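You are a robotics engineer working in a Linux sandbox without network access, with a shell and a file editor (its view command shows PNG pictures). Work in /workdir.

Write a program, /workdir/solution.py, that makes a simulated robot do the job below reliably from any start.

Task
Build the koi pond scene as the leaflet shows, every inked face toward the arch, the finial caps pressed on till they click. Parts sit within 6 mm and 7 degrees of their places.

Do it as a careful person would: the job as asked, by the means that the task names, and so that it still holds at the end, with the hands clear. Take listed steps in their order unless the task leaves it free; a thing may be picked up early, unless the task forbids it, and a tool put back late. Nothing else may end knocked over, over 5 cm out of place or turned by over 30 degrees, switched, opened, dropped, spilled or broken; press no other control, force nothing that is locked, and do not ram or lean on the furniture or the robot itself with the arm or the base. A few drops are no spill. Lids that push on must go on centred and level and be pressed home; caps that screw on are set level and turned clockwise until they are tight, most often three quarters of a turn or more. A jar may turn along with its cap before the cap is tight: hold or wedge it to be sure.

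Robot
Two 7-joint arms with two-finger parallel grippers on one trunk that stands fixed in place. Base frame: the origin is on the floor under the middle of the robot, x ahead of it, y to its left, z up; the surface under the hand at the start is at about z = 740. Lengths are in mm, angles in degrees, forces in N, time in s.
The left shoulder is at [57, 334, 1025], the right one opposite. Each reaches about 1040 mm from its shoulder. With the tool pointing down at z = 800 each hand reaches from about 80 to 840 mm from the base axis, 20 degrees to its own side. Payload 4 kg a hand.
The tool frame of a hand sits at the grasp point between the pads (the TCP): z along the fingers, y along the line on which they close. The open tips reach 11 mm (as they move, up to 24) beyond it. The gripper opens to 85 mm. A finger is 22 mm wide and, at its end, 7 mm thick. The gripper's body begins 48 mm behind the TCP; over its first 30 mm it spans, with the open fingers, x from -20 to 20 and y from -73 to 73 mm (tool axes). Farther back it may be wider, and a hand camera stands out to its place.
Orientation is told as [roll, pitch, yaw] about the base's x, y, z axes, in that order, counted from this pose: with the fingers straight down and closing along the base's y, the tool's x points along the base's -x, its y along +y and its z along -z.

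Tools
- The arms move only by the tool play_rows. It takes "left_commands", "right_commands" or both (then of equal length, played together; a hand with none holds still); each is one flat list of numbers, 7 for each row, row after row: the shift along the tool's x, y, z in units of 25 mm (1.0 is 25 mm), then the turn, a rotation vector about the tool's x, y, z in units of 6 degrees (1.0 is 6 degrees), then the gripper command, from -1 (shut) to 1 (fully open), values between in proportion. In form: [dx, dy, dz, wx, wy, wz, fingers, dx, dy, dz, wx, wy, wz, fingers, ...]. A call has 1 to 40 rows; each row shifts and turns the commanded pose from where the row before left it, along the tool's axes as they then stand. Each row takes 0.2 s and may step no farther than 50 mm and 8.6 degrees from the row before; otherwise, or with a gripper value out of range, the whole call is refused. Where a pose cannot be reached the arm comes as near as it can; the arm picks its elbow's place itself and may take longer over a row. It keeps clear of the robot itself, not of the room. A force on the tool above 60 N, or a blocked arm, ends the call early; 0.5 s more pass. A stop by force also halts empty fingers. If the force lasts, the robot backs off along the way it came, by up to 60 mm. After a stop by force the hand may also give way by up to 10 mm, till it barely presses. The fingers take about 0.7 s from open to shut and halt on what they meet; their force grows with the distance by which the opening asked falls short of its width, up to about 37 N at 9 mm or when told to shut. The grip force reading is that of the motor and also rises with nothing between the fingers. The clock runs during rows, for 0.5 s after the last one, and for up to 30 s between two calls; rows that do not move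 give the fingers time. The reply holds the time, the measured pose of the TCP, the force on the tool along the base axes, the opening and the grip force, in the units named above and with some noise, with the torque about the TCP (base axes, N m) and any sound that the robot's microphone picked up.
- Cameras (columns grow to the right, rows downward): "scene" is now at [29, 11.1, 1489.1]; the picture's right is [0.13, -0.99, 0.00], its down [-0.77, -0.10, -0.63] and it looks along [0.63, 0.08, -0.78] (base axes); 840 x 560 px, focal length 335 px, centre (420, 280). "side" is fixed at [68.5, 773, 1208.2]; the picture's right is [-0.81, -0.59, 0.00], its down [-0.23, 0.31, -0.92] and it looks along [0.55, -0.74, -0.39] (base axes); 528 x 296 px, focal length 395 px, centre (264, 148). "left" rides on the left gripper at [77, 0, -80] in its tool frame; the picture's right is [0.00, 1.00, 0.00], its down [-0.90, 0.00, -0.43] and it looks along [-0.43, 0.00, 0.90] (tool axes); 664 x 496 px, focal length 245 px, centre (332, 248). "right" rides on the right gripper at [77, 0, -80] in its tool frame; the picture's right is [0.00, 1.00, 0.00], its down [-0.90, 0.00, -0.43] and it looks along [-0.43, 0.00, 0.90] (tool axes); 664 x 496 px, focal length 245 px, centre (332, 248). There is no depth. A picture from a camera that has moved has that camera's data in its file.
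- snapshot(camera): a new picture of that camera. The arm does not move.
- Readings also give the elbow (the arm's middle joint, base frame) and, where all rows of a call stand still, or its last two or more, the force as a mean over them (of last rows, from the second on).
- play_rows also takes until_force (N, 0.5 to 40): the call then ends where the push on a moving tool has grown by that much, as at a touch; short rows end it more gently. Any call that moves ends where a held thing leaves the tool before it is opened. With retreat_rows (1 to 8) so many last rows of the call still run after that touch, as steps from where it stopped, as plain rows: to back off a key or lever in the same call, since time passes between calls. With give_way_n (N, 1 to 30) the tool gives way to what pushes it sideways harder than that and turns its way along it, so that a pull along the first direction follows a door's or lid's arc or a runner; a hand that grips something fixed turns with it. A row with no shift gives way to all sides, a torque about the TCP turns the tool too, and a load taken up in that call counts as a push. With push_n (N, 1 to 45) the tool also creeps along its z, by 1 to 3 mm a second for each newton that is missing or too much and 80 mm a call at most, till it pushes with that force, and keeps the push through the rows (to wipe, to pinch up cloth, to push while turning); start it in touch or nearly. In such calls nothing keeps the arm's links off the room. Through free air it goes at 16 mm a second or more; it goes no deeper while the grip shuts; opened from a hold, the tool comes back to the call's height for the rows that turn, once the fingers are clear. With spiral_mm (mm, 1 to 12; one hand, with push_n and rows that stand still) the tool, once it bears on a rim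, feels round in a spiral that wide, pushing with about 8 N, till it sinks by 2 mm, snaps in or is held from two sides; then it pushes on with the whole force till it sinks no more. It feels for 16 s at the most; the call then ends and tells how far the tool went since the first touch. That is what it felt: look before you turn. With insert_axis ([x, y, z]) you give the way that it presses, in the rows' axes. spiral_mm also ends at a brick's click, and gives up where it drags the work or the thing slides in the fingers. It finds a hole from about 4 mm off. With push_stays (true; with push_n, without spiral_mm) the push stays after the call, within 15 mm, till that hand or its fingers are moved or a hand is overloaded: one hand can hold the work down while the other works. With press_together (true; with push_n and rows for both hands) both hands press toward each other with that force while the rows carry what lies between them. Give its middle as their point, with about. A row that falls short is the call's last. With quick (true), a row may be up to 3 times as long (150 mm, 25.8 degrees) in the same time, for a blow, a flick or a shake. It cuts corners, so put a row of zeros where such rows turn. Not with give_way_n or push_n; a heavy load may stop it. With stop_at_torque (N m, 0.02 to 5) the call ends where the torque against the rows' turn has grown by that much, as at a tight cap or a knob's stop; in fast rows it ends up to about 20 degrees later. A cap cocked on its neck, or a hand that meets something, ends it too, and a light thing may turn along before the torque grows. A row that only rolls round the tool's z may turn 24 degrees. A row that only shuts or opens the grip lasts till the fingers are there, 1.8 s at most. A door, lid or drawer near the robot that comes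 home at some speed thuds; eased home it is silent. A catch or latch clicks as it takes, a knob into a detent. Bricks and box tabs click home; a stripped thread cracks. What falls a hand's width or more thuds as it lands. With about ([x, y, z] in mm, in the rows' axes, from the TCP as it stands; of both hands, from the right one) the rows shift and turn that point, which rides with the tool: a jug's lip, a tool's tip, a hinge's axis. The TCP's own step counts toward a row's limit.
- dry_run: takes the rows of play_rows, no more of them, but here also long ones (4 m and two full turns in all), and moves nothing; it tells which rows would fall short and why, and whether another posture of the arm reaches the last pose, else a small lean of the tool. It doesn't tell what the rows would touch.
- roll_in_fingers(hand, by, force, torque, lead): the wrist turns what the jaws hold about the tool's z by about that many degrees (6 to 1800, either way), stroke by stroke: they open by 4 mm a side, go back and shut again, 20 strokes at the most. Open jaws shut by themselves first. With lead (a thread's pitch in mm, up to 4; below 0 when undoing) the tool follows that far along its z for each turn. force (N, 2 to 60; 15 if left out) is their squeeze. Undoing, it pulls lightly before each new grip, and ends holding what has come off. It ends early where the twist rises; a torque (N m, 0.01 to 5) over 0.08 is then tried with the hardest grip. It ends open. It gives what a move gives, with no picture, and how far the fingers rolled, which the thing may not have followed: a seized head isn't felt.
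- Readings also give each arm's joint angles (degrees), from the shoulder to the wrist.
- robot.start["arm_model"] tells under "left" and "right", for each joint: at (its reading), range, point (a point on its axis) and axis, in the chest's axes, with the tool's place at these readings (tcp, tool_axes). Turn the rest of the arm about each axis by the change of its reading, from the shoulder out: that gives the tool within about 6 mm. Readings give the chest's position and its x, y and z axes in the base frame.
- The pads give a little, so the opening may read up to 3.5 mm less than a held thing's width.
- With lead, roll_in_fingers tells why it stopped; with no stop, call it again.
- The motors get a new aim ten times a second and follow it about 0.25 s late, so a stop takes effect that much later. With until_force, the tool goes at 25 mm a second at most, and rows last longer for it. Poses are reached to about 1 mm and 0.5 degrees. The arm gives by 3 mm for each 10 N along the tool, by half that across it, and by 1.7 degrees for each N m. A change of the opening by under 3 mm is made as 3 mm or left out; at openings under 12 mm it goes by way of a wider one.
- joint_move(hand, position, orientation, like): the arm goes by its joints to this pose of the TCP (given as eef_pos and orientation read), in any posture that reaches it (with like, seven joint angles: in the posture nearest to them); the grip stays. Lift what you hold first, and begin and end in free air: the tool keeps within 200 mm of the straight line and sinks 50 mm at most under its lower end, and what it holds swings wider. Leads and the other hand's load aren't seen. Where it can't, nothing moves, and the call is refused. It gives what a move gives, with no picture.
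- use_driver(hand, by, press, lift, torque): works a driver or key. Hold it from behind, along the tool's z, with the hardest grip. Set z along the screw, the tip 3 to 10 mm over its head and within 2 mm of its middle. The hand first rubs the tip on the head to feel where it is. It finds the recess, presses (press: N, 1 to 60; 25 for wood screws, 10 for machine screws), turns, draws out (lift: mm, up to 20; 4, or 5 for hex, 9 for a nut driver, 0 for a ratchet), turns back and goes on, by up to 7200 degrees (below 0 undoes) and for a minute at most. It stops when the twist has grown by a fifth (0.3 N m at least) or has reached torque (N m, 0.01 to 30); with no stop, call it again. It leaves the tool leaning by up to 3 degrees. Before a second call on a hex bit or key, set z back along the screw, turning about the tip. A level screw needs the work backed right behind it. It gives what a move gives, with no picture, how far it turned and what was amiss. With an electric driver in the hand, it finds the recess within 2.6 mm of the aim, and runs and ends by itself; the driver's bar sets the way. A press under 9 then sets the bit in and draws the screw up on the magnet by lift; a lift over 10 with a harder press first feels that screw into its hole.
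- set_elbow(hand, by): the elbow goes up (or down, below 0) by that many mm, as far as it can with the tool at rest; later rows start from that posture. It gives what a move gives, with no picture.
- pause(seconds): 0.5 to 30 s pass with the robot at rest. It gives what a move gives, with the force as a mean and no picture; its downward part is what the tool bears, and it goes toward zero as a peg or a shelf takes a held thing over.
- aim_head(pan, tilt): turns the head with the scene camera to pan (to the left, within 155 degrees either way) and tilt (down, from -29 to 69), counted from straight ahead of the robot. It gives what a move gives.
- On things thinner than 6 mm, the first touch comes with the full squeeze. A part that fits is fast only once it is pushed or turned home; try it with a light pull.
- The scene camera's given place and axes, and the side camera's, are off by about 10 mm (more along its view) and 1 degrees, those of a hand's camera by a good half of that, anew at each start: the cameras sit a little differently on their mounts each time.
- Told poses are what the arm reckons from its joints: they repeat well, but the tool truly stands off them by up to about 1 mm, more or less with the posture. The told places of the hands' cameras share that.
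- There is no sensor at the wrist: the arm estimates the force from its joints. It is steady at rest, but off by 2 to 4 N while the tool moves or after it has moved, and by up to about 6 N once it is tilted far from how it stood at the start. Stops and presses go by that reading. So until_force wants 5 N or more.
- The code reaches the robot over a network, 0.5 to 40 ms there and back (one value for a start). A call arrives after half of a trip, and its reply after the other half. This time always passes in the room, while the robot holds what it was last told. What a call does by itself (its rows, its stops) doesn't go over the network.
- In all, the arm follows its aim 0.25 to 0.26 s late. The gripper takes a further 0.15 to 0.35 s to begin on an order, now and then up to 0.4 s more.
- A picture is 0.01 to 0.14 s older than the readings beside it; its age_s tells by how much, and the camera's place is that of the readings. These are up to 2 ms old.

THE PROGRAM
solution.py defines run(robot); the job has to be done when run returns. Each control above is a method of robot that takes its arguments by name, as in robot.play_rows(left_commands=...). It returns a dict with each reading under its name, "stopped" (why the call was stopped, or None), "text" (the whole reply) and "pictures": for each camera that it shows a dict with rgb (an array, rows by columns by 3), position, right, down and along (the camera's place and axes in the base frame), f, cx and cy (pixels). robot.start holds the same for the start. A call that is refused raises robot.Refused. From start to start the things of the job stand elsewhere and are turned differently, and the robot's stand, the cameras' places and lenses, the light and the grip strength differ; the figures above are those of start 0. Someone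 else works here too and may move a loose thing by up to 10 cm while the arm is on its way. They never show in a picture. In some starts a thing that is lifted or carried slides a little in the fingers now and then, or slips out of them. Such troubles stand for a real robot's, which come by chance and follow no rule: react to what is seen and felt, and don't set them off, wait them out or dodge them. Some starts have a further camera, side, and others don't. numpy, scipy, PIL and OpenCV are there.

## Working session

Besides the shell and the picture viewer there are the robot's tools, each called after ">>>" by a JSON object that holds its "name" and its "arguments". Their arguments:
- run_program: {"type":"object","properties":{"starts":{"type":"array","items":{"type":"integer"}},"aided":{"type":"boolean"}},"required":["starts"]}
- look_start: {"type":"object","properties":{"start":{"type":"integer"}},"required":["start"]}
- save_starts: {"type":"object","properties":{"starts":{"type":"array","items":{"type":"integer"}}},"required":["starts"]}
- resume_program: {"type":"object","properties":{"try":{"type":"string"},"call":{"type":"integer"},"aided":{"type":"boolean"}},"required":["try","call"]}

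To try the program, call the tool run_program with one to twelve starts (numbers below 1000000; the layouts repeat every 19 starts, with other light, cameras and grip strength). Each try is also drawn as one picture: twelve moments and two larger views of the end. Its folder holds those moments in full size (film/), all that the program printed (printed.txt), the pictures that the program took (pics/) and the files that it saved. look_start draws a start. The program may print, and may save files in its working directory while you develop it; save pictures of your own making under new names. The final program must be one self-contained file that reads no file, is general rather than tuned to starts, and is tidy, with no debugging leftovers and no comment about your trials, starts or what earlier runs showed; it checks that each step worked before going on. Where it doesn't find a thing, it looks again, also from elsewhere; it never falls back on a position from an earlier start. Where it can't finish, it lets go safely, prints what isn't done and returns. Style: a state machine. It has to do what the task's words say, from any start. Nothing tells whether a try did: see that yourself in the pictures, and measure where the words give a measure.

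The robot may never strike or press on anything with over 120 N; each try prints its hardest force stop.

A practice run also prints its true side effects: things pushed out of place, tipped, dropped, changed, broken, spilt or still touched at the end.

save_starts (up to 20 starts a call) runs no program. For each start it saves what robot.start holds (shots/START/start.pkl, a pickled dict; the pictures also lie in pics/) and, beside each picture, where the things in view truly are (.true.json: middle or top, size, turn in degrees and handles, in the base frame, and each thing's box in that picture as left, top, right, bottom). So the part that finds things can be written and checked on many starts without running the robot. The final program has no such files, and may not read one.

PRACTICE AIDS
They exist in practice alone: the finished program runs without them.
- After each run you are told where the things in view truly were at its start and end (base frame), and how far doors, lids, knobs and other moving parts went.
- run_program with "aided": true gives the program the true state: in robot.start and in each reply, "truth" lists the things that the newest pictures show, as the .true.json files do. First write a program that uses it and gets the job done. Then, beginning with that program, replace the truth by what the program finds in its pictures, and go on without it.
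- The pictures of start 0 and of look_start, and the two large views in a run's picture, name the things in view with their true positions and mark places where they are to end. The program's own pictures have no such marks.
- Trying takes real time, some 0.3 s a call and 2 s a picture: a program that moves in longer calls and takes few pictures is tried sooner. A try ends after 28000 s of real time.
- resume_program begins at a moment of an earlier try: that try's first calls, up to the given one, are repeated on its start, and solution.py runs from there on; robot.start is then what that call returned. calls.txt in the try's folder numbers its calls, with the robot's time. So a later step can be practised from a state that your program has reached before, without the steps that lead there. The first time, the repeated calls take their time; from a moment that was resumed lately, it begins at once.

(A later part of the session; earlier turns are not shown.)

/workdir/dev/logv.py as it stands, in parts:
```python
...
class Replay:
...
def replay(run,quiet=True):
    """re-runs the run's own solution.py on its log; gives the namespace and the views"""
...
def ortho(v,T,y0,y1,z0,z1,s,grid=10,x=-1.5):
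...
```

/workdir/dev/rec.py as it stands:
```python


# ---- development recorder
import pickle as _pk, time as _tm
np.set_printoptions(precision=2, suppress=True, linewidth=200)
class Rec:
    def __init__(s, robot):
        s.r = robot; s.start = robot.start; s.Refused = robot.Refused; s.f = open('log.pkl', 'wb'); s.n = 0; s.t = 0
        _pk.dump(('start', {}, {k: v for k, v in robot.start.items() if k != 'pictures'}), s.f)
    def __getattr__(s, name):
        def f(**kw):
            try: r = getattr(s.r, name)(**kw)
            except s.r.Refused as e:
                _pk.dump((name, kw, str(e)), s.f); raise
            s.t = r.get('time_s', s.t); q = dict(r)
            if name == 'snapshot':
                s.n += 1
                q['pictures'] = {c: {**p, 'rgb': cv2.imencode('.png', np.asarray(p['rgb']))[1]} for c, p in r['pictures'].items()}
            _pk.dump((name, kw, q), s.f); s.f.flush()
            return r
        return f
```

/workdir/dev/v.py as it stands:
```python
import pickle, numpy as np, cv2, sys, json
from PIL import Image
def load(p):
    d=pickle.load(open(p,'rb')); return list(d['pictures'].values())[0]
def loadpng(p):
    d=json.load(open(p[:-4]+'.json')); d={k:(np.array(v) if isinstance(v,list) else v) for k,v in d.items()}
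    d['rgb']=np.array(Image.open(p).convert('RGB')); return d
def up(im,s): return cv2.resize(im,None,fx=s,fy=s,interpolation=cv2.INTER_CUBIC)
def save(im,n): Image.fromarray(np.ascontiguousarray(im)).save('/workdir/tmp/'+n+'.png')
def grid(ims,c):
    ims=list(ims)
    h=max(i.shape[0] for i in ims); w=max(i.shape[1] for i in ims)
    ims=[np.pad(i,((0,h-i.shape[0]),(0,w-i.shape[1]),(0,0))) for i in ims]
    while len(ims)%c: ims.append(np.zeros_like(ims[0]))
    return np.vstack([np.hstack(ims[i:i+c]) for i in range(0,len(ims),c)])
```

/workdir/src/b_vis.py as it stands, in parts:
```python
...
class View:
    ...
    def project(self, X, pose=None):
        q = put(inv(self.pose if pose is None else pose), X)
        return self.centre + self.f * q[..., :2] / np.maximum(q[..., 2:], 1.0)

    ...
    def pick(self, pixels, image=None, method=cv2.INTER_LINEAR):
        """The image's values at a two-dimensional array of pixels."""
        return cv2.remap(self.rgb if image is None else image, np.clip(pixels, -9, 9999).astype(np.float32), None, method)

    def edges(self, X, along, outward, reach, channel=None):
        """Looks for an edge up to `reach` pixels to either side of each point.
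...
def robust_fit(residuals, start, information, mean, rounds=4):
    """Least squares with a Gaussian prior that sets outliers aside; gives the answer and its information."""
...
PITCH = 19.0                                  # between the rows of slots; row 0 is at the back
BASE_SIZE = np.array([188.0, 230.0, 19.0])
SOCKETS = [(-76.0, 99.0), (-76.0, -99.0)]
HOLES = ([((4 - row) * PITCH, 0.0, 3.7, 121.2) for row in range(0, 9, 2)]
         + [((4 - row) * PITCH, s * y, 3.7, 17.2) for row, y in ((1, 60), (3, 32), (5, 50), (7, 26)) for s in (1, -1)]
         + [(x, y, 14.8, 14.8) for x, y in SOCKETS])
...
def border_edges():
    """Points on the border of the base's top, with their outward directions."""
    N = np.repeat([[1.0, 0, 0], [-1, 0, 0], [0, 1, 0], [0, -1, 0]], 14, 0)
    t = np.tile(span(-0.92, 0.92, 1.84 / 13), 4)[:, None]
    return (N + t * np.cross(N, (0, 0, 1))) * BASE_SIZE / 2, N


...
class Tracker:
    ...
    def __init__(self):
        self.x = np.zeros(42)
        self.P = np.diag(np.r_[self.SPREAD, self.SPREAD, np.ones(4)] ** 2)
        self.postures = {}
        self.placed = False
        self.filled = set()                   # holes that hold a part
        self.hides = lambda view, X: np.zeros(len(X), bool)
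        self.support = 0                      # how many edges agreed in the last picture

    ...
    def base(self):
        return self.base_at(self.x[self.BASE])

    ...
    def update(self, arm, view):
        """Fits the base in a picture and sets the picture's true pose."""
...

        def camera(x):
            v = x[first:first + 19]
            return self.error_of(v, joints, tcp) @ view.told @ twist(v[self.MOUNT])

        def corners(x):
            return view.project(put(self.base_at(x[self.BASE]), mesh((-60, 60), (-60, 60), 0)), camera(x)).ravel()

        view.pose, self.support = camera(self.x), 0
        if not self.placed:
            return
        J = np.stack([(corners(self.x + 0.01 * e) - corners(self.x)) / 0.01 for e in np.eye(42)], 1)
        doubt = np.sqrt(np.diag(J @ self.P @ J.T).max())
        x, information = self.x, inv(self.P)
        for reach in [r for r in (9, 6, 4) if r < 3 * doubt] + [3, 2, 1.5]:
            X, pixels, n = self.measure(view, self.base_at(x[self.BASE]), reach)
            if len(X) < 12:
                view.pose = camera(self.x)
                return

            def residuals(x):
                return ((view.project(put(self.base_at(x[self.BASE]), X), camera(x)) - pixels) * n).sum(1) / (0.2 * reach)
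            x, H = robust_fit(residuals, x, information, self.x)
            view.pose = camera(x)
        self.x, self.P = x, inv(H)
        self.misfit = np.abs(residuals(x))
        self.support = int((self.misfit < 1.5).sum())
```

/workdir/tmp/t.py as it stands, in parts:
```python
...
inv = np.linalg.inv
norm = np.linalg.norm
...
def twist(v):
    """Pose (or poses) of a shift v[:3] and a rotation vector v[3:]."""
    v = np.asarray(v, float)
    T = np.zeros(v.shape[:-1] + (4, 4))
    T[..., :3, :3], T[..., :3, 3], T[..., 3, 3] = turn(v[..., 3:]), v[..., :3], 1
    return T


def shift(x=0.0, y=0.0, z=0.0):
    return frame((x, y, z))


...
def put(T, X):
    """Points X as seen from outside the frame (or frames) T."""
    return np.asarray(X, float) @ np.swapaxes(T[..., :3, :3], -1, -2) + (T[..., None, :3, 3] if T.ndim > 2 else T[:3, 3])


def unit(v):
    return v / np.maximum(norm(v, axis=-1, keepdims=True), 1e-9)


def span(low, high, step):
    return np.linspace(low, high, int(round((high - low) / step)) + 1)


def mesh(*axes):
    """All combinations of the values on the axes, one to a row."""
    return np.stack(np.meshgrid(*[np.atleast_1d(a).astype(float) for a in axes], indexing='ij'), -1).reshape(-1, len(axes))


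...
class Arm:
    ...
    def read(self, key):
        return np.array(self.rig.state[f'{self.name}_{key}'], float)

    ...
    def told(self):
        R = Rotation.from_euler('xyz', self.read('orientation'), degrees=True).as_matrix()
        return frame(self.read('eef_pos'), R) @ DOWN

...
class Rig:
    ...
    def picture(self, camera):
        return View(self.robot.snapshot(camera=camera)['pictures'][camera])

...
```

View /workdir/tmp/a.png

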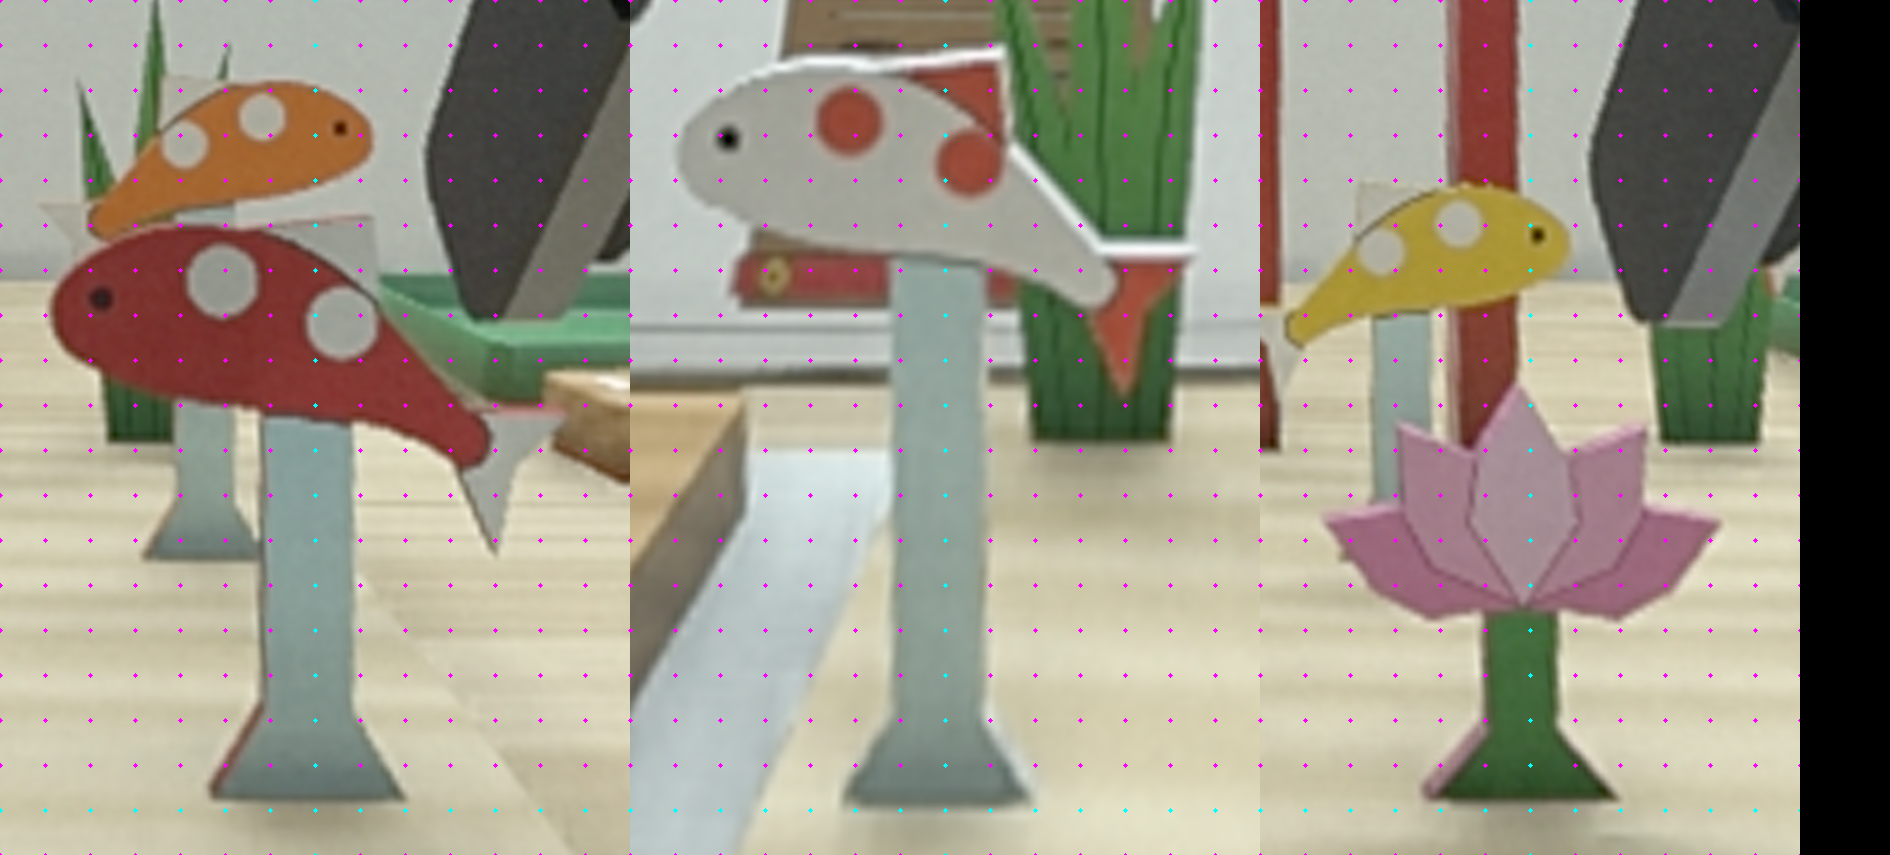

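View /workdir/tmp/b.png

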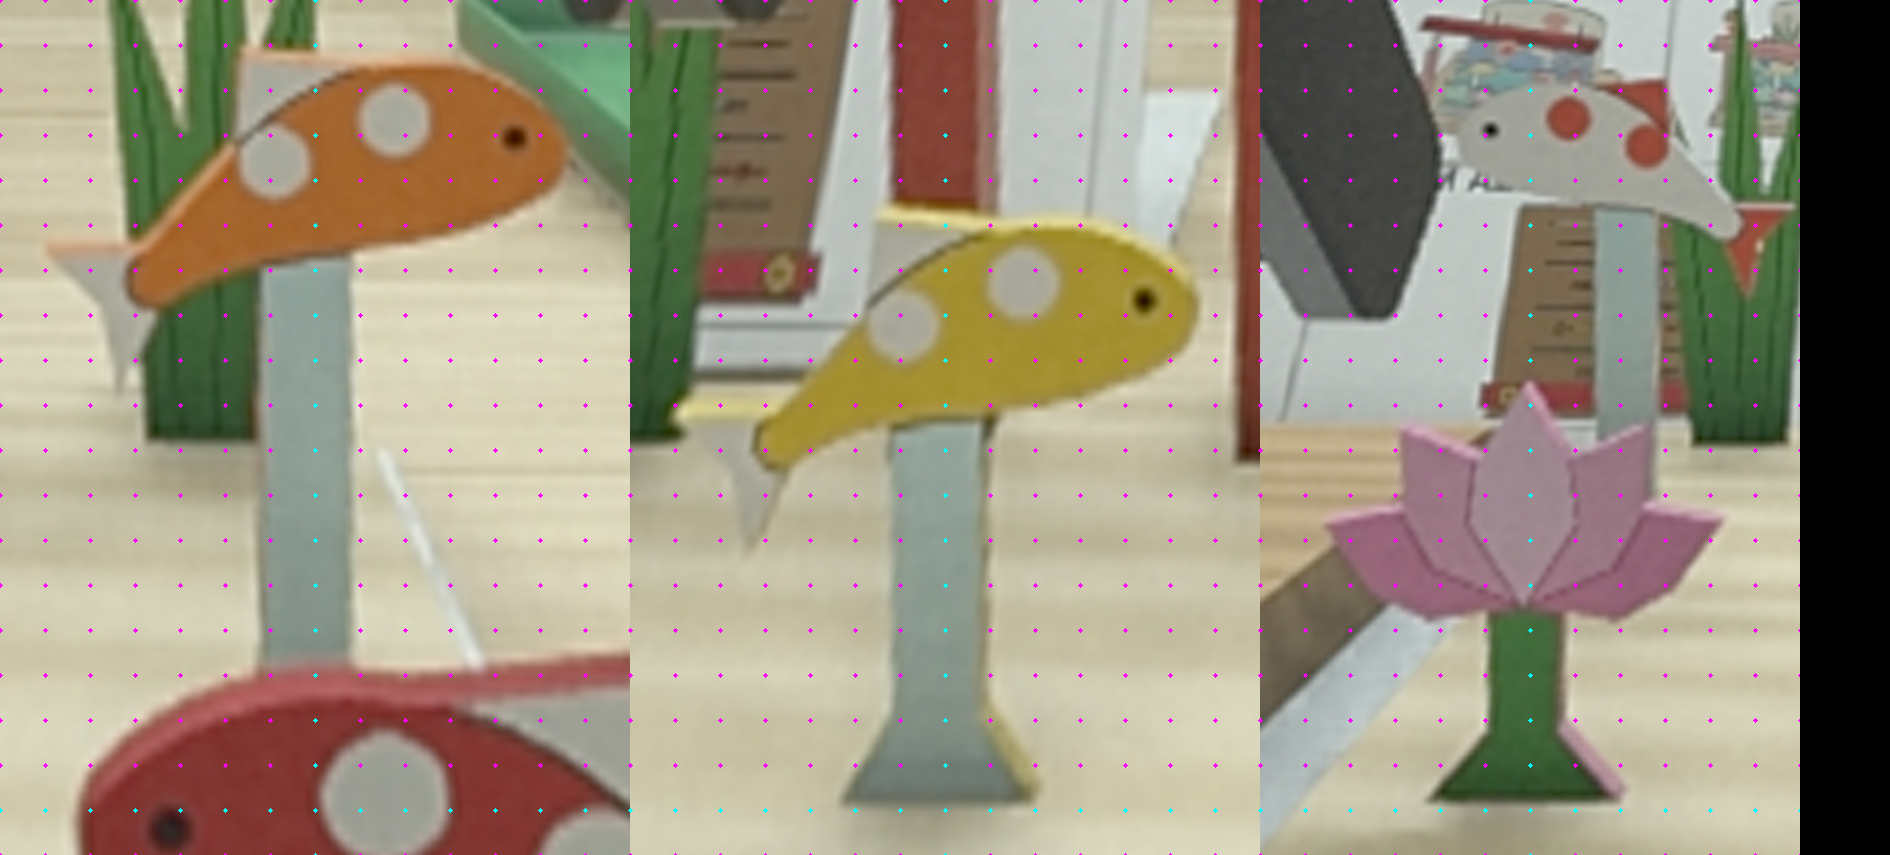

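```bash
cd /workdir/dev; cat > t1.py <<'E'
from logv import *
from v import save,grid
import pickle
ns,V,rig=replay('008_start0'); shift=ns['shift']
B=rig.tracker.base@shift(z=-2,y=.8)
out=[ortho(V[11],B@shift(85,-175),-25,25,-5,145,7,5),ortho(V[9],B@shift(85,-175),-25,25,-5,145,7,5),ortho(V[12],B@shift(85,-335),-25,25,-5,145,7,5),ortho(V[11],B@shift(85,-228),-20,20,-5,145,7,5,x=-7),ortho(V[10],B@shift(85,-282),-20,20,-5,145,7,5,x=-7)]
save(grid(out,5),'a')
out=[ortho(V[24],B@shift(85,255),-95,95,40,135,5),ortho(V[23],B@shift(25,255),-95,95,-5,90,5),ortho(V[22],B@shift(-35,255),-95,95,-5,60,5),ortho(V[21],B@shift(-95,255),-95,95,-5,60,5)]
r=load=None
from v import load
p=load(glob.glob('../runs/003_start0/*_16.pkl')[0]); v=ns['View'](p); v.pose=v.told@ns['twist'](rig.tracker.x[:6])
out+=[ortho(v,B@shift(-155,255),-95,95,-5,35,5)]
p=load(glob.glob('../runs/004_start0/*_03.pkl')[0]); v=ns['View'](p); v.pose=v.told@ns['twist'](rig.tracker.x[19:25])
out+=[ortho(v,shift(640,100,902+13),-95,95,-20,20,5)]
save(grid(out,2)[:1300],'b')
E
python t1.py
```

```text
(no output)
```

View /workdir/tmp/a.png

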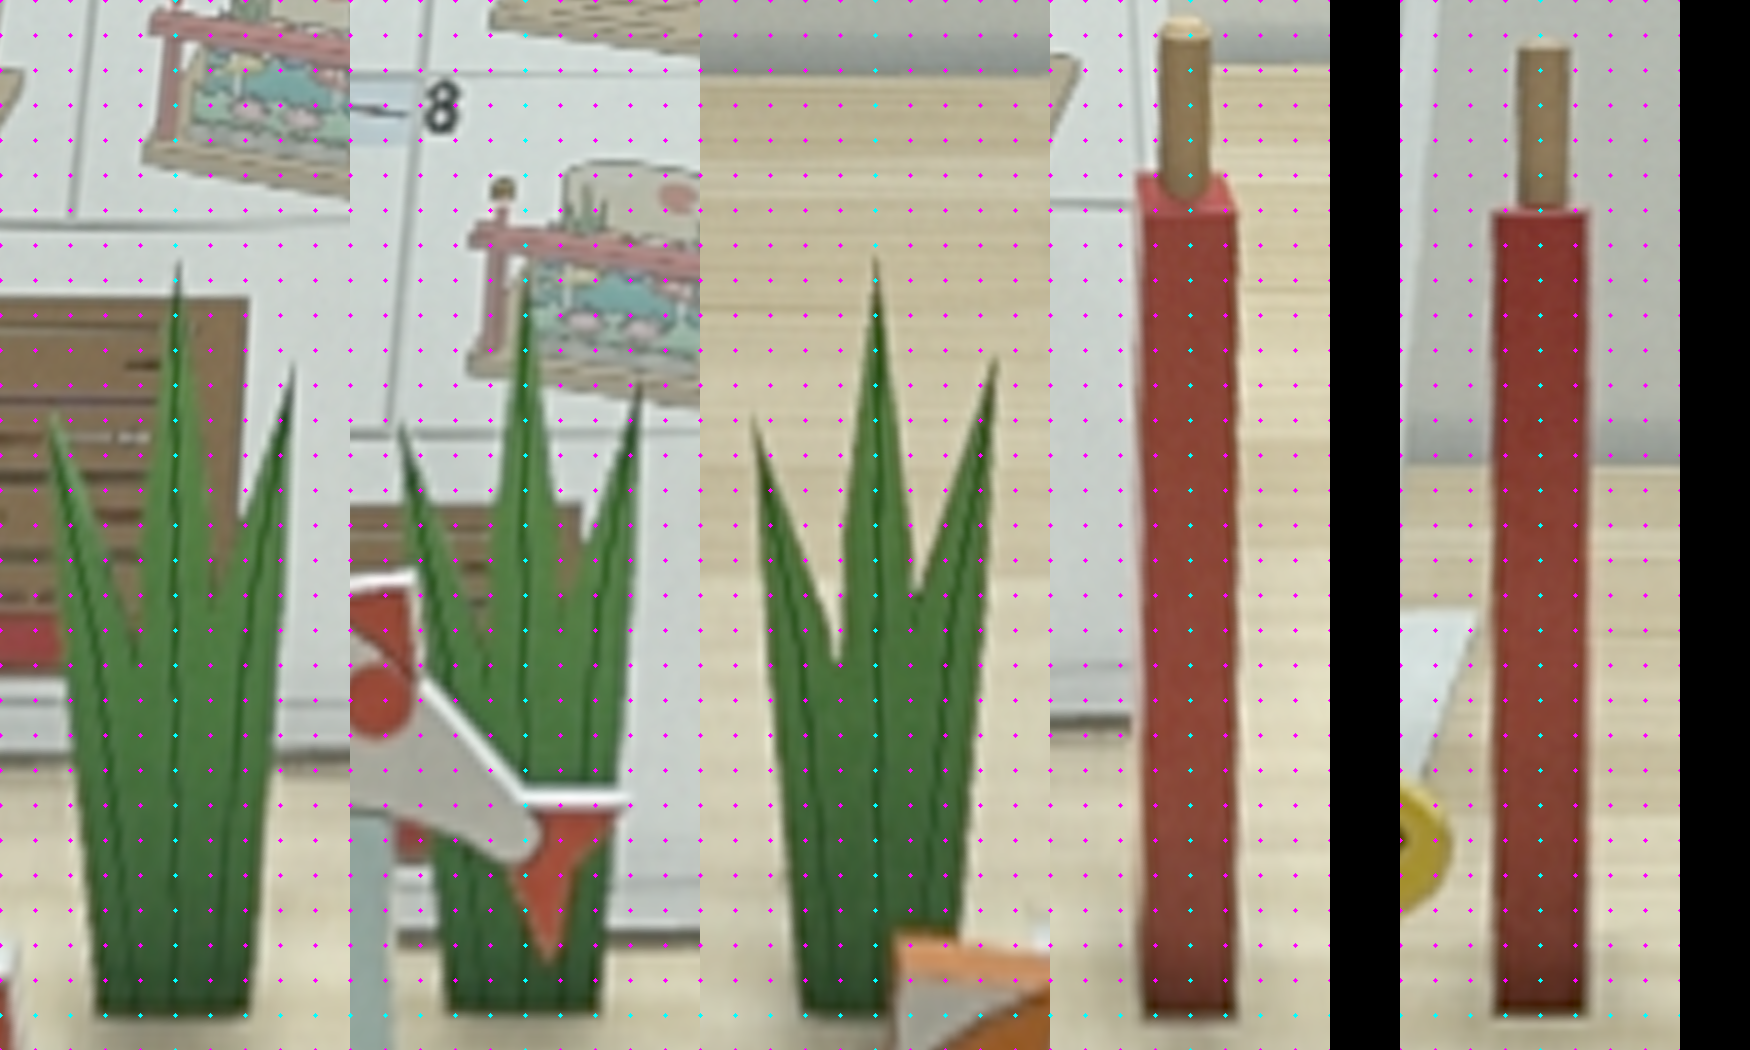

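View /workdir/tmp/b.png

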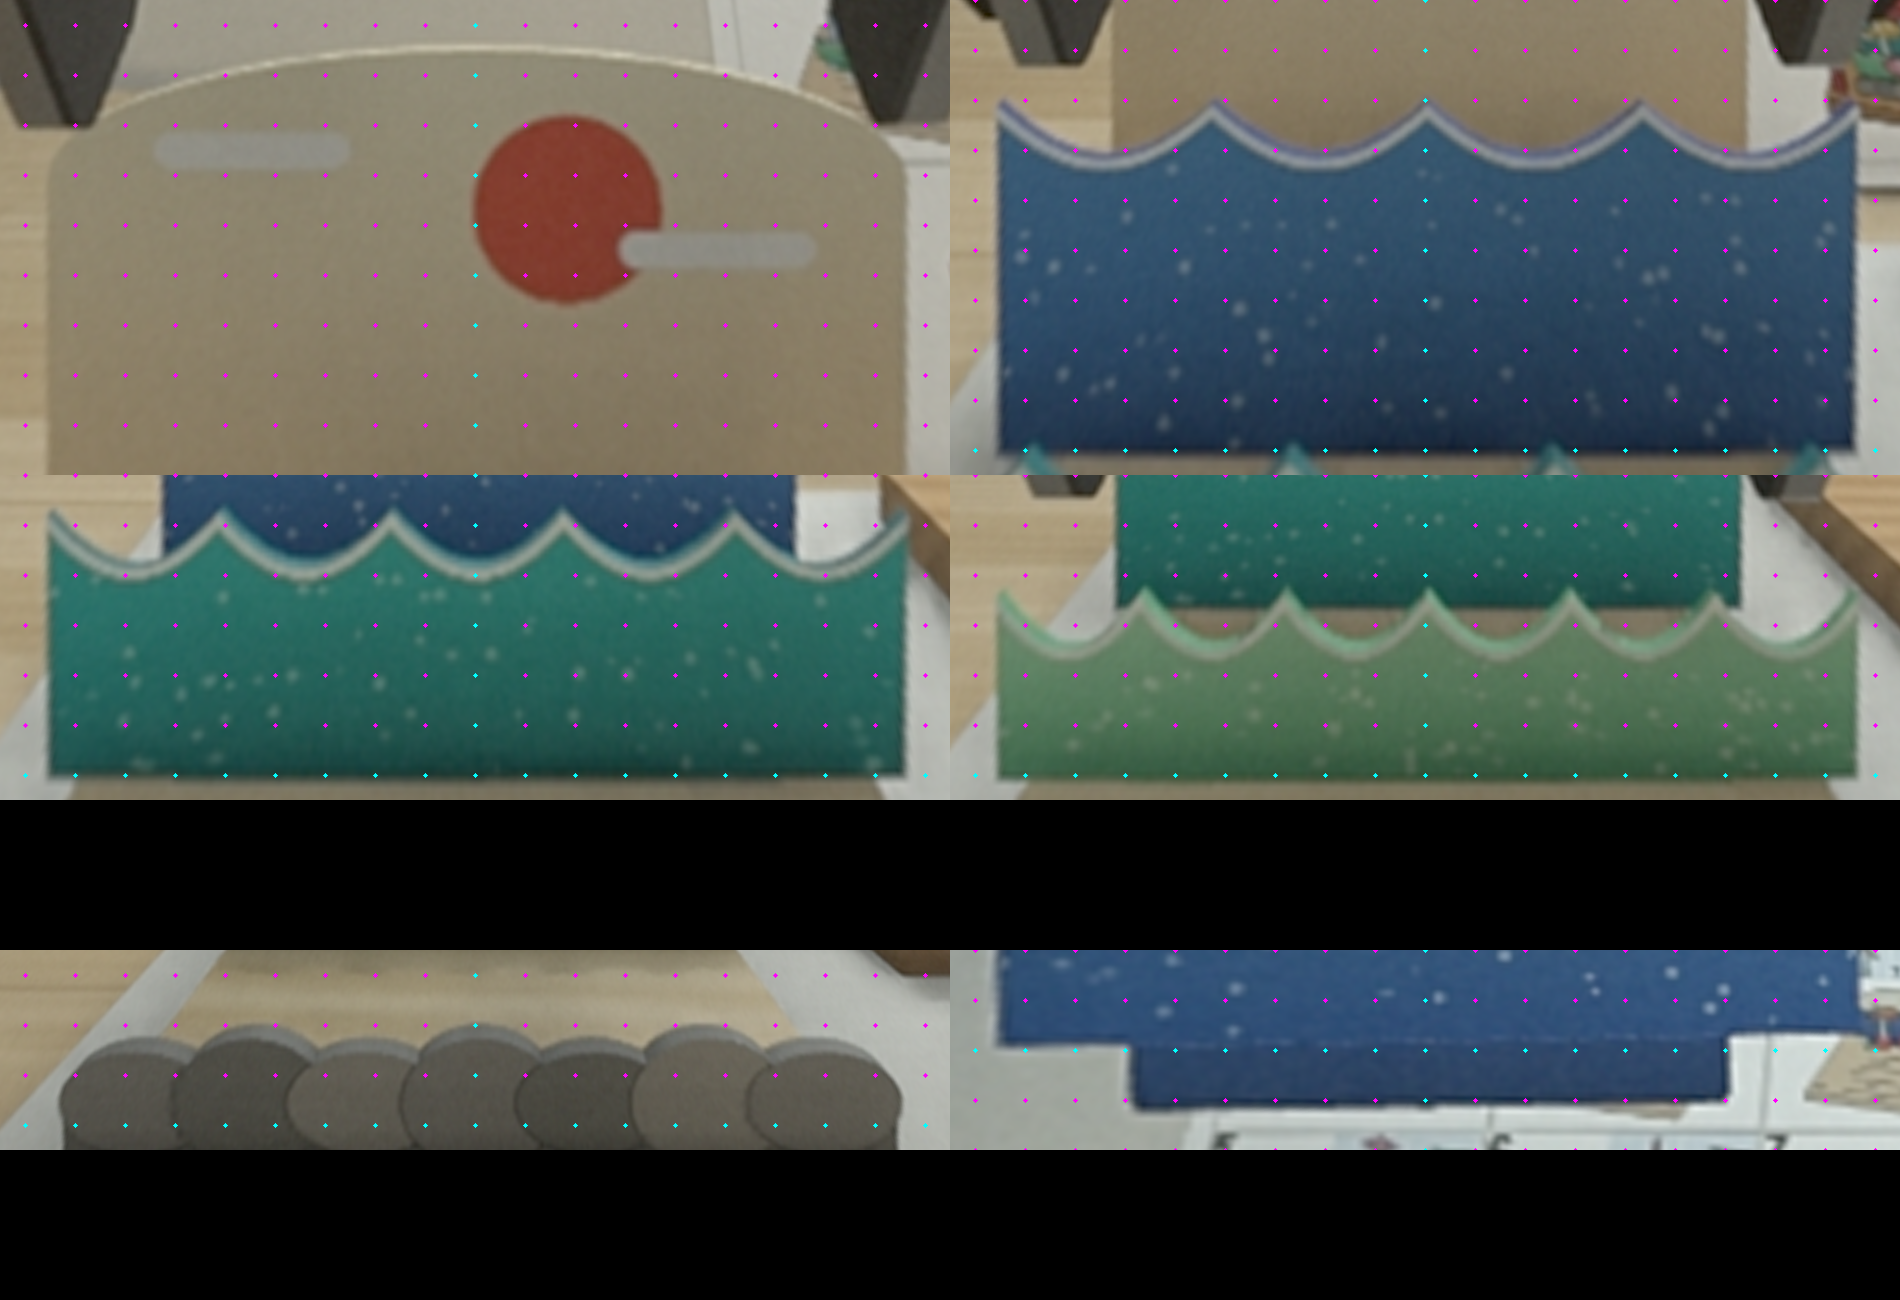

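```bash
cd /workdir/src; cat > d_parts.py <<'E'
# ---------------------------------------------------------------- the parts
# A part's frame has its origin in the middle of the tab, level with the top of the board that it
# stands in; x points away from its inked face, y to the left and z up.

TAB = 13.5
INK = dict(beige=(1.33, 1.17, 0.88), sun=(2.4, 0.6, 0.4), blue=(0.3, 0.9, 1.8), teal=(0.2, 1.5, 1.3),
           green=(0.8, 1.5, 0.7), reed=(0.65, 1.9, 0.45), grey=(1.1, 1.03, 0.87), stalk=(0.9, 1.08, 1.02),
           white=(1.05, 1.03, 0.92), orange=(1.95, 0.8, 0.25), yellow=(1.5, 1.3, 0.2), red=(2.4, 0.33, 0.27),
           pink=(1.35, 0.75, 0.9), post=(2.2, 0.45, 0.35), peg=(1.4, 1.05, 0.55))


def mirrored(points):
    return [(-y, z) for y, z in points[::-1]]


def oval(y, z, a, b, start=0, end=360):
    return [(y + a * np.cos(t), z + b * np.sin(t)) for t in np.radians(span(start, end, 15))]


def tab(width):
    side = [(0, -TAB), (width / 2 - 1, -TAB), (width / 2, 3 - TAB), (width / 2, 0)]
    return mirrored(side[1:]) + side[1:]


def panel(ink, top):
    return [(ink, [(-86, 0)] + tab(120) + [(86, 0)] + top + [(-86, 0)])]


def wave(ink, height, scallops):
    return panel(ink, [(86 - 172 * t / scallops, height - 10 * abs(np.sin(np.pi * t))) for t in span(0, scallops, 0.125)])


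def koi(ink, fins, rise, facing):
    back = [(5, 42.9), (14, 44.1), (22, 46.6), (27, 50.1), (28.3, 54.3), (27.4, 58.2), (23, 61.6), (17.4, 63.3), (10.8, 63.7), (4, 63.2)]
    lines = [(ink, back), (fins, [(4, 63.2), (-7.2, 64.6), (-7.9, 55.4)]), (ink, [(-7.9, 55.4), (-17.9, 43.2)]),
             (fins, [(-17.9, 43.2), (-29.2, 42.9), (-23.4, 37.4), (-20.9, 27.1), (-16.7, 37.1)]),
             (ink, [(-16.7, 37.1), (-11.4, 40.1), (-5, 41.9)])]
    lines = [(name, [(y, z + rise) for y, z in line]) for name, line in lines]
    lines += [('stalk', [(-5, 41.9 + rise), (-5, 9.5), (-10, 0), (-8, 0)]), (ink, tab(16)),
              ('stalk', [(8, 0), (10, 0), (5, 9.5), (5, 42.9 + rise)])]
    return lines if facing > 0 else [(name, mirrored(line)) for name, line in lines[::-1]]


def pebbles():
    ys = span(-80.5, 80.5, 2.3)[::-1]
    tops = [11 + (13.5 if k % 2 else 11) * np.sqrt(np.clip(1 - ((ys - 22 * (k - 3)) / 14.5) ** 2, 0, 1)) for k in range(7)]
    return [('grey', [(-80.5, 0)] + tab(120) + [(80.5, 0)] + list(zip(ys, np.max(tops, 0))) + [(-80.5, 0)])]


PETALS = [(4, 21), (10.3, 20), (17.3, 23.2), (22, 30.8), (13.4, 31.7), (13.7, 40.8), (5.3, 37.2), (0, 45.8)]
STEM = [(8, 0), (10, 0), (4, 8), (4, 21)]
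LILY = [('pink', tab(16)), ('reed', STEM), ('pink', PETALS + mirrored(PETALS[:-1])), ('reed', mirrored(STEM))]
REED = [('reed', [(-11, 0)] + tab(16) + [(11, 0), (15.3, 59), (17.6, 86), (5.3, 49), (4.7, 67), (0, 108.5), (-4.9, 67),
                                       (-5.9, 58), (-17.4, 94), (-15.7, 63.5), (-11, 0)])]
POST = [('post', [(-7, 0), (-7, -TAB), (7, -TAB), (7, 115), (-7, 115), (-7, 0)])]
SKY = panel('beige', oval(0, 100, 86, 25.5, 0, 180))
SUN = [('sun', oval(-18.5, 93.5, 19, 19, 30, 360))]


def trace(lines, step):
    """Points along anticlockwise lines, with their directions and their inks."""
    points, along, inks = [], [], []
    for ink, line in lines:
        line = np.c_[np.zeros(len(line)), line]
        d = np.diff(line, axis=0)
        ends = np.cumsum(norm(d, axis=1))
        n = max(1, round(ends[-1] / step))
        for s in (np.arange(n) + 0.5) * ends[-1] / n:
            i = np.searchsorted(ends, s)
            points.append(line[i + 1] - unit(d[i]) * (ends[i] - s))
            along.append(unit(d[i]))
            inks.append(INK[ink])
    return np.array(points), np.array(along), np.array(inks)


class Shape:
    """A flat part: its outline, the lines inked on it, and how to find it in a picture."""

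    def __init__(self, outline, marks=(), thickness=3.0):
        self.polygon = np.array([p for _, line in outline for p in line], np.float32)
        self.half = thickness / 2
        self.low, self.high = np.r_[-self.half, self.polygon.min(0)], np.r_[self.half, self.polygon.max(0)]
        step = 4.0 if self.high[1] > 50 else 2.0
        self.points, self.along, self.inks = trace(outline + list(marks), step)
        self.out = np.cross(self.along, (1, 0, 0))
        self.rim = np.arange(len(self.points)) < len(trace(outline, step)[0])
        grid = mesh(0, span(self.low[1], self.high[1], 5), span(self.low[2], self.high[2], 5))
        face = np.vstack([grid[self.covers(grid)], self.points[self.rim]])
        self.cloud = np.vstack([face - (self.half, 0, 0), face + (self.half, 0, 0)])

    def covers(self, X, margin=0.0):
        return np.array([cv2.pointPolygonTest(self.polygon, (float(y), float(z)), True) > -margin for _, y, z in X], bool)

    def hides(self, pose, eye, X):
        """Which of the points it hides from the eye."""
        eye, X = put(inv(pose), eye), put(inv(pose), X)
        t = eye[0] / np.where(np.abs(eye[0] - X[:, 0]) < 1e-6, 1e-6, eye[0] - X[:, 0])
        hit = eye + t[:, None] * (X - eye)
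        hidden = (t > 0) & (t < 1) & (np.abs(X[:, 0]) > self.half + 0.5) & ((hit > self.low - 4) & (hit < self.high + 4))[:, 1:].all(1)
        hidden[hidden] = self.covers(hit[hidden], 1.5 + self.half)
        return hidden

    def seen_from(self, view, pose):
        """The outline's points as they bound the part in the picture, and how wide its sides show there."""
        to_eye = put(inv(pose), view.eye) - self.points
        front = np.sign(to_eye[:, 0])
        side = np.maximum((to_eye * self.out).sum(1), 0) / norm(to_eye, axis=1) * 2 * self.half * self.rim
        return self.points + np.outer(np.where(side > 0, -front, front) * self.half, (1, 0, 0)), side

    def scores(self, view, poses, use, gap=1.6):
        """For each pose, the share of the outline that has the right colour within and another without."""
        X, side = self.seen_from(view, poses[len(poses) // 2])
        face = self.points + (np.sign(put(inv(poses[len(poses) // 2]), view.eye)[0]) * self.half, 0, 0)
        within, without = (face - gap * self.out)[use], (X + gap * self.out)[use]
        inks = (self.inks[use] / self.inks[use].sum(1, keepdims=True)).astype(np.float32)
        spread = 0.045 + 0.2 * norm(inks - 1 / 3, axis=1)
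        image, result = view.rgb / view.white.astype(np.float32), []
        for some in np.array_split(poses, len(poses) // 4000 + 1):
            a, b = (view.pick(view.project(put(some, P)), image) + 3 for P in (within, without))
            total = a.sum(2)
            like = np.exp(-0.5 * ((a / total[..., None] - inks) ** 2).sum(2) / spread ** 2)
            contrast = np.minimum(np.abs(a - b).sum(2) / (0.25 * total + 10), 1)
            result.append((like * contrast).mean(1))
        return np.concatenate(result)

    def refine(self, view, pose, free, use):
        """Fits the outline to the picture's edges, moving the pose along the `free` axes of its twist."""
        axes = np.eye(6)[list(free)]
        for reach in (2.5, 1.5, 1.5):
            X, side = (a[use] for a in self.seen_from(view, pose))
            R = pose[:3, :3].T
            pixels, n, offset, strength = view.edges(put(pose, X), self.along[use] @ R, self.out[use] @ R, reach)
            weight = np.clip(strength / 20, 0, 1) / (0.2 * reach + 0.5 * side)

            def residuals(v):
                return (((view.project(put(pose @ twist(v @ axes), X)) - pixels) * n).sum(1) - offset) * weight
            v, _ = robust_fit(residuals, np.zeros(len(free)), np.eye(len(free)) / 4, 0)
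            pose = pose @ twist(v @ axes)
        return pose

    def match(self, view, poses, free, use):
        """The best of the poses, refined, and its score."""
        few = use & (np.cumsum(use) % max(1, use.sum() // 60) == 0)
        leaders = poses[np.argsort(-self.scores(view, poses, few, 2.2))[:200]]
        pose = self.refine(view, leaders[np.argmax(self.scores(view, leaders, use))], free, use)
        return pose, float(self.scores(view, pose[None], use)[0])


class Part:
    """A part that stands in the base: its hole, where the fingertips take it and how the hand may lean."""

    def __init__(self, name, shape, hole, hand, hold, leans):
        self.name, self.shape, self.hole, self.hand, self.hold, self.leans = name, shape, hole, hand, hold, leans
        self.seat = shift(*HOLES[hole][:2])
        self.pose = None                      # where it was last seen
        self.seated = False


def kit():
    """The parts in the leaflet's order."""
    reed, lily, post = Shape(REED), Shape(LILY), Shape(POST, thickness=14.0)
    return [Part('left reed', reed, 5, 'right', (0, 58), (25, 35, 45, 55)),
            Part('right reed', reed, 6, 'right', (0, 62), (5, 12, 20, 28)),
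            Part('sky', Shape(SKY, SUN), 0, 'left', (8, 98), (20, 28, 36, 10)),
            Part('blue wave', Shape(wave('blue', 70.5, 4)), 1, 'left', (72, 44), (50, 58, 44)),
            Part('orange koi', Shape(koi('orange', 'white', 18, -1)), 7, 'right', (0, 66), (15, 25, 35, 45)),
            Part('white koi', Shape(koi('white', 'sun', 18, 1)), 8, 'right', (0, 66), (5, 15, 25, 35)),
            Part('teal wave', Shape(wave('teal', 52.5, 5)), 2, 'left', (70, 28), (50, 58, 44)),
            Part('yellow koi', Shape(koi('yellow', 'white', 0, -1)), 9, 'right', (0, 48), (15, 25, 35, 45)),
            Part('red koi', Shape(koi('red', 'white', 0, 1)), 10, 'right', (0, 48), (5, 15, 25, 35)),
            Part('green wave', Shape(wave('green', 36.5, 6)), 3, 'left', (68, 15), (55, 48)),
            Part('left lily', lily, 11, 'right', (0, 27), (10, 20, 30, 40)),
            Part('right lily', lily, 12, 'right', (0, 27), (5, 15, 25, 35)),
            Part('pebbles', Shape(pebbles()), 4, 'left', (62, 9), (25, 35, 15)),
            Part('left post', post, 13, 'right', (0, 80), (15, 25, 35, 45)),
            Part('right post', post, 14, 'right', (0, 80), (5, 15, 25))]


E
python - <<'E'
s=open('b_vis.py').read()
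s=s.replace("230.0, 19.0]","230.0, 20.0]")
s=s.replace("""        self.support = 0                      # how""","""        self.whites = {}                      # the mat's colour in each camera
        self.support = 0                      # how""")
s=s.replace("""        view.pose, self.support = camera(self.x), 0
""","""        view.pose, view.white, self.support = camera(self.x), self.whites.get(arm.name, view.white), 0
""")
s=s.replace("""        self.support = int((self.misfit < 1.5).sum())
""","""        self.support = int((self.misfit < 1.5).sum())
        if arm.name not in self.whites and self.support > 150:
            border, out = border_edges()
            mat = view.pick(view.project(put(self.base, border + 12 * out - (0, 0, BASE_SIZE[2])))[None])[0]
            mat = np.median(mat[mat[:, 2] >= np.median(mat[:, 2])], 0)
            view.white = self.whites[arm.name] = mat / mat.mean()
""")
open('b_vis.py','w').write(s)
E
cd ../dev; cat >> logv.py <<'E'
def source(job=None):
    return ''.join(open(f).read() for f in sorted(glob.glob('/workdir/src/*.py')))+open('/workdir/dev/rec.py').read()+(open('/workdir/dev/'+job).read() if job else '')
def replay2(run,job=None,quiet=True,src=None):
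    import io,contextlib,os
    ns={}; os.chdir('/workdir/tmp'); exec(src or source(job),ns)
    views=[]; V=ns['View']; init=V.__init__
    def hook(self,p): init(self,p); views.append(self)
    V.__init__=hook; ns['Rec']=lambda r:r; rigs=[]; G=ns['Rig']; gi=G.__init__
    def ghook(self,r): gi(self,r); rigs.append(self)
    G.__init__=ghook
    with contextlib.redirect_stdout(io.StringIO()) if quiet else contextlib.nullcontext():
        try: ns['run'](Replay(run))
        except End: pass
    os.chdir('/workdir/dev')
    return ns,views,rigs[0]
E
cat > t2.py <<'E'
from logv import *
from v import save,grid
import time
RK={'left reed':(85,-335),'right reed':(85,-175),'sky':(85,255),'blue wave':(25,255),'orange koi':(10,-335),'white koi':(10,-165),'teal wave':(-35,255),'yellow koi':(10,-250),'red koi':(-65,-335),'green wave':(-95,255),'left lily':(-65,-250),'right lily':(-65,-170),'pebbles':(-155,255),'left post':(85,-282),'right post':(85,-228)}
out=[]; cols={}
for s in (0,9,12,17):
    ns,V,rig=replay2('008_start%d'%s,'e7.py'); globals().update({k:ns[k] for k in ('shift','twist','mesh','span','put','inv','kit','INK','turn_of')})
    B=rig.tracker.base; print(s,rig.tracker.x[38:].round(2),rig.tracker.whites)
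    vr=min(V,key=lambda v:np.linalg.norm(v.eye-put(B,(-202,-250,283)))); vl=V[-1]
    ims={id(v):cv2.resize(v.rgb.astype(np.uint8),None,fx=2,fy=2,interpolation=cv2.INTER_CUBIC) for v in (vl,vr)}
    for p in kit():
        v=vl if p.hand=='left' else vr; sd=1 if p.hand=='left' else -1; t=time.time()
        poses=B@twist(mesh(span(-200,150,2.5),sd*span(130,400,2.5),-3,0,0,0)); use=p.shape.points[:,2]>0.5
        T,sc=p.shape.match(v,poses,(0,1),use); e=(inv(B)@T)[:2,3]-RK[p.name]
        T0=B@shift(*RK[p.name],-3); s0=p.shape.scores(v,T0[None],use)[0]
        print('  %-11s'%p.name,e.round(1),'%.2f %.2f %.1fs'%(sc,s0,time.time()-t))
        c=v.pick(v.project(put(T0,p.shape.points-(p.shape.half,0,0)-2*p.shape.out))[None])[0]/v.white
        for k,ink in INK.items():
            m=(p.shape.inks==ink).all(1)&use
            if m.any(): cols.setdefault((k,p.name),[]).append(np.median(3*(c[m]+3)/(c[m]+3).sum(1,keepdims=True),0).round(2))
        for q in v.project(put(T,p.shape.seen_from(v,T)[0][use])): cv2.circle(ims[id(v)],tuple(np.int32((q*2+.5).round())),1,(255,0,255),-1)
    if s in (0,17): out+=[i[::-1,::-1][150:850,250:1100] for i in ims.values()]
for k,c in cols.items(): print(k,np.median(c,0).round(2),np.ptp(c,axis=0).round(2))
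save(grid(out,2),'a')
E
python t2.py
```

```text
0 [615.62  99.84 768.07  -0.08] {'right': array([0.96, 1.03, 1.01], dtype=float32), 'left': array([1.01, 1.02, 0.97], dtype=float32)}
  left reed   [ -5.8 158.6] 0.13 0.12 0.2s
  right reed  [-5.8 -1.4] 0.13 0.14 0.2s
  sky         [0.3 0.3] 0.69 0.69 0.2s
  blue wave   [-6.8  2.8] 0.21 0.05 0.2s
  orange koi  [ 0.7 -0.4] 0.53 0.51 0.2s
  white koi   [0.5 0.4] 0.56 0.56 0.2s
  teal wave   [-4.8 -1.9] 0.37 0.07 0.2s
  yellow koi  [0.6 0.1] 0.52 0.51 0.3s
  red koi     [ 0.4 -0.5] 0.44 0.43 0.3s
  green wave  [-4.7 -2.5] 0.33 0.23 0.2s
  left lily   [ 0.3 80.5] 0.58 0.55 0.2s
  right lily  [0.3 0.5] 0.58 0.57 0.2s
  pebbles     [ -39.3 -121.2] 0.81 0.79 0.1s
  left post   [30.9 -3.5] 0.32 0.26 0.1s
  right post  [ 30.9 -57.5] 0.32 0.23 0.1s
9 [665.95  49.69 767.02   0.02] {'right': array([1.06, 1.  , 0.93], dtype=float32), 'left': array([1.03, 1.01, 0.96], dtype=float32)}
  left reed   [ -1.4 162.5] 0.24 0.10 0.2s
  right reed  [-1.4  2.5] 0.24 0.12 0.1s
  sky         [0.3 0.1] 0.41 0.42 0.1s
  blue wave   [-7.8 -3. ] 0.22 0.04 0.2s
  orange koi  [1.3 1.6] 0.58 0.36 0.2s
  white koi   [0.6 2.6] 0.56 0.31 0.2s
  teal wave   [-5.1  2.6] 0.32 0.05 0.2s
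  yellow koi  [0.5 2.1] 0.53 0.27 0.3s
  red koi     [0.7 1.3] 0.46 0.36 0.3s
  green wave  [-4.8 -2.9] 0.29 0.18 0.2s
  left lily   [-0.  82.3] 0.62 0.46 0.2s
  right lily  [-0.   2.3] 0.62 0.46 0.2s
  pebbles     [-39.8 -10.5] 0.56 0.76 0.1s
  left post   [12.2 57.8] 0.69 0.32 0.1s
  right post  [12.2  3.8] 0.69 0.27 0.1s
12 [464.54  50.6  768.57   0.07] {'right': array([1.05, 1.01, 0.94], dtype=float32), 'left': array([1.01, 1.03, 0.97], dtype=float32)}
  left reed   [ -0.9 159.4] 0.08 0.08 0.2s
  right reed  [-0.9 -0.6] 0.08 0.08 0.1s
  sky         [0.4 0.5] 0.51 0.51 0.1s
  blue wave   [-4.2 -1.1] 0.12 0.08 0.2s
  orange koi  [ 1.1 -0.8] 0.49 0.47 0.2s
  white koi   [ 0.6 -0.3] 0.49 0.49 0.2s
  teal wave   [-3.9 -1.2] 0.31 0.09 0.2s
  yellow koi  [ 0.7 -0.4] 0.44 0.44 0.3s
  red koi     [ 0.8 -1. ] 0.41 0.40 0.3s
  green wave  [-4.6 -2.2] 0.30 0.19 0.2s
  left lily   [ 0.6 79.7] 0.57 0.49 0.2s
  right lily  [ 0.6 -0.3] 0.57 0.52 0.2s
  pebbles     [-39.3 -52.6] 0.81 0.77 0.1s
  left post   [45.2 -5.5] 0.29 0.19 0.1s
  right post  [ 45.2 -59.5] 0.29 0.22 0.1s
17 [514.9  -48.87 768.75  -0.  ] {'right': array([1.05, 1.01, 0.94], dtype=float32), 'left': array([1.04, 1.01, 0.95], dtype=float32)}
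  left reed   [ -1.3 158.6] 0.16 0.16 0.2s
  right reed  [-1.3 -1.4] 0.16 0.13 0.1s
  sky         [0.4 0.4] 0.47 0.46 0.1s
  blue wave   [-3.6 -0.9] 0.15 0.10 0.2s
  orange koi  [ 0.9 -1.5] 0.49 0.45 0.2s
  white koi   [ 1.1 -0.9] 0.47 0.35 0.2s
  teal wave   [-2.3 -0.6] 0.23 0.12 0.2s
  yellow koi  [ 0.7 -1.3] 0.45 0.37 0.3s
  red koi     [ 0.7 -1.3] 0.40 0.37 0.3s
  green wave  [-2.8  1.9] 0.17 0.13 0.2s
  left lily   [ 0.8 -1.1] 0.53 0.38 0.2s
  right lily  [  0.8 -81.1] 0.53 0.36 0.2s
  pebbles     [101.5   3.5] 0.80 0.67 0.1s
  left post   [22.9 54.6] 0.47 0.38 0.1s
  right post  [22.9  0.6] 0.47 0.34 0.1s
('reed', 'left reed') [1.02 1.32 0.66] [0.09 0.28 0.15]
('reed', 'right reed') [0.96 1.28 0.72] [0.13 0.18 0.1 ]
('beige', 'sky') [1.11 1.03 0.86] [0.01 0.   0.01]
('sun', 'sky') [1.72 0.75 0.53] [0.12 0.05 0.07]
('blue', 'blue wave') [0.88 0.97 1.14] [0.03 0.   0.03]
('stalk', 'orange koi') [1.01 1.04 0.96] [0.02 0.   0.03]
('white', 'orange koi') [1.14 1.   0.85] [0.03 0.   0.04]
('orange', 'orange koi') [1.51 0.92 0.57] [0.27 0.05 0.23]
('sun', 'white koi') [1.31 0.92 0.76] [0.18 0.07 0.09]
('stalk', 'white koi') [0.98 1.04 0.98] [0.07 0.   0.06]
('white', 'white koi') [1.06 1.   0.94] [0.04 0.01 0.04]
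('teal', 'teal wave') [0.82 1.1  1.07] [0.05 0.02 0.02]
('stalk', 'yellow koi') [1.02 1.05 0.94] [0.06 0.01 0.05]
('white', 'yellow koi') [1.12 1.02 0.85] [0.02 0.01 0.03]
('yellow', 'yellow koi') [1.37 1.11 0.52] [0.06 0.05 0.12]
('stalk', 'red koi') [0.96 1.04 1.  ] [0.05 0.01 0.04]
('white', 'red koi') [1.1  0.99 0.9 ] [0.02 0.02 0.03]
('red', 'red koi') [1.51 0.8  0.66] [0.47 0.22 0.22]
('green', 'green wave') [0.89 1.16 0.94] [0.02 0.03 0.02]
('reed', 'left lily') [1.08 1.16 0.76] [0.06 0.11 0.03]
('pink', 'left lily') [1.24 0.85 0.92] [0.03 0.05 0.02]
('reed', 'right lily') [1.09 1.16 0.74] [0.1  0.16 0.04]
('pink', 'right lily') [1.26 0.84 0.94] [0.03 0.06 0.02]
('grey', 'pebbles') [1.03 1.01 0.96] [0.   0.   0.01]
('post', 'left post') [1.74 0.76 0.53] [0.18 0.08 0.08]
('post', 'right post') [1.72 0.76 0.54] [0.23 0.11 0.03]
```

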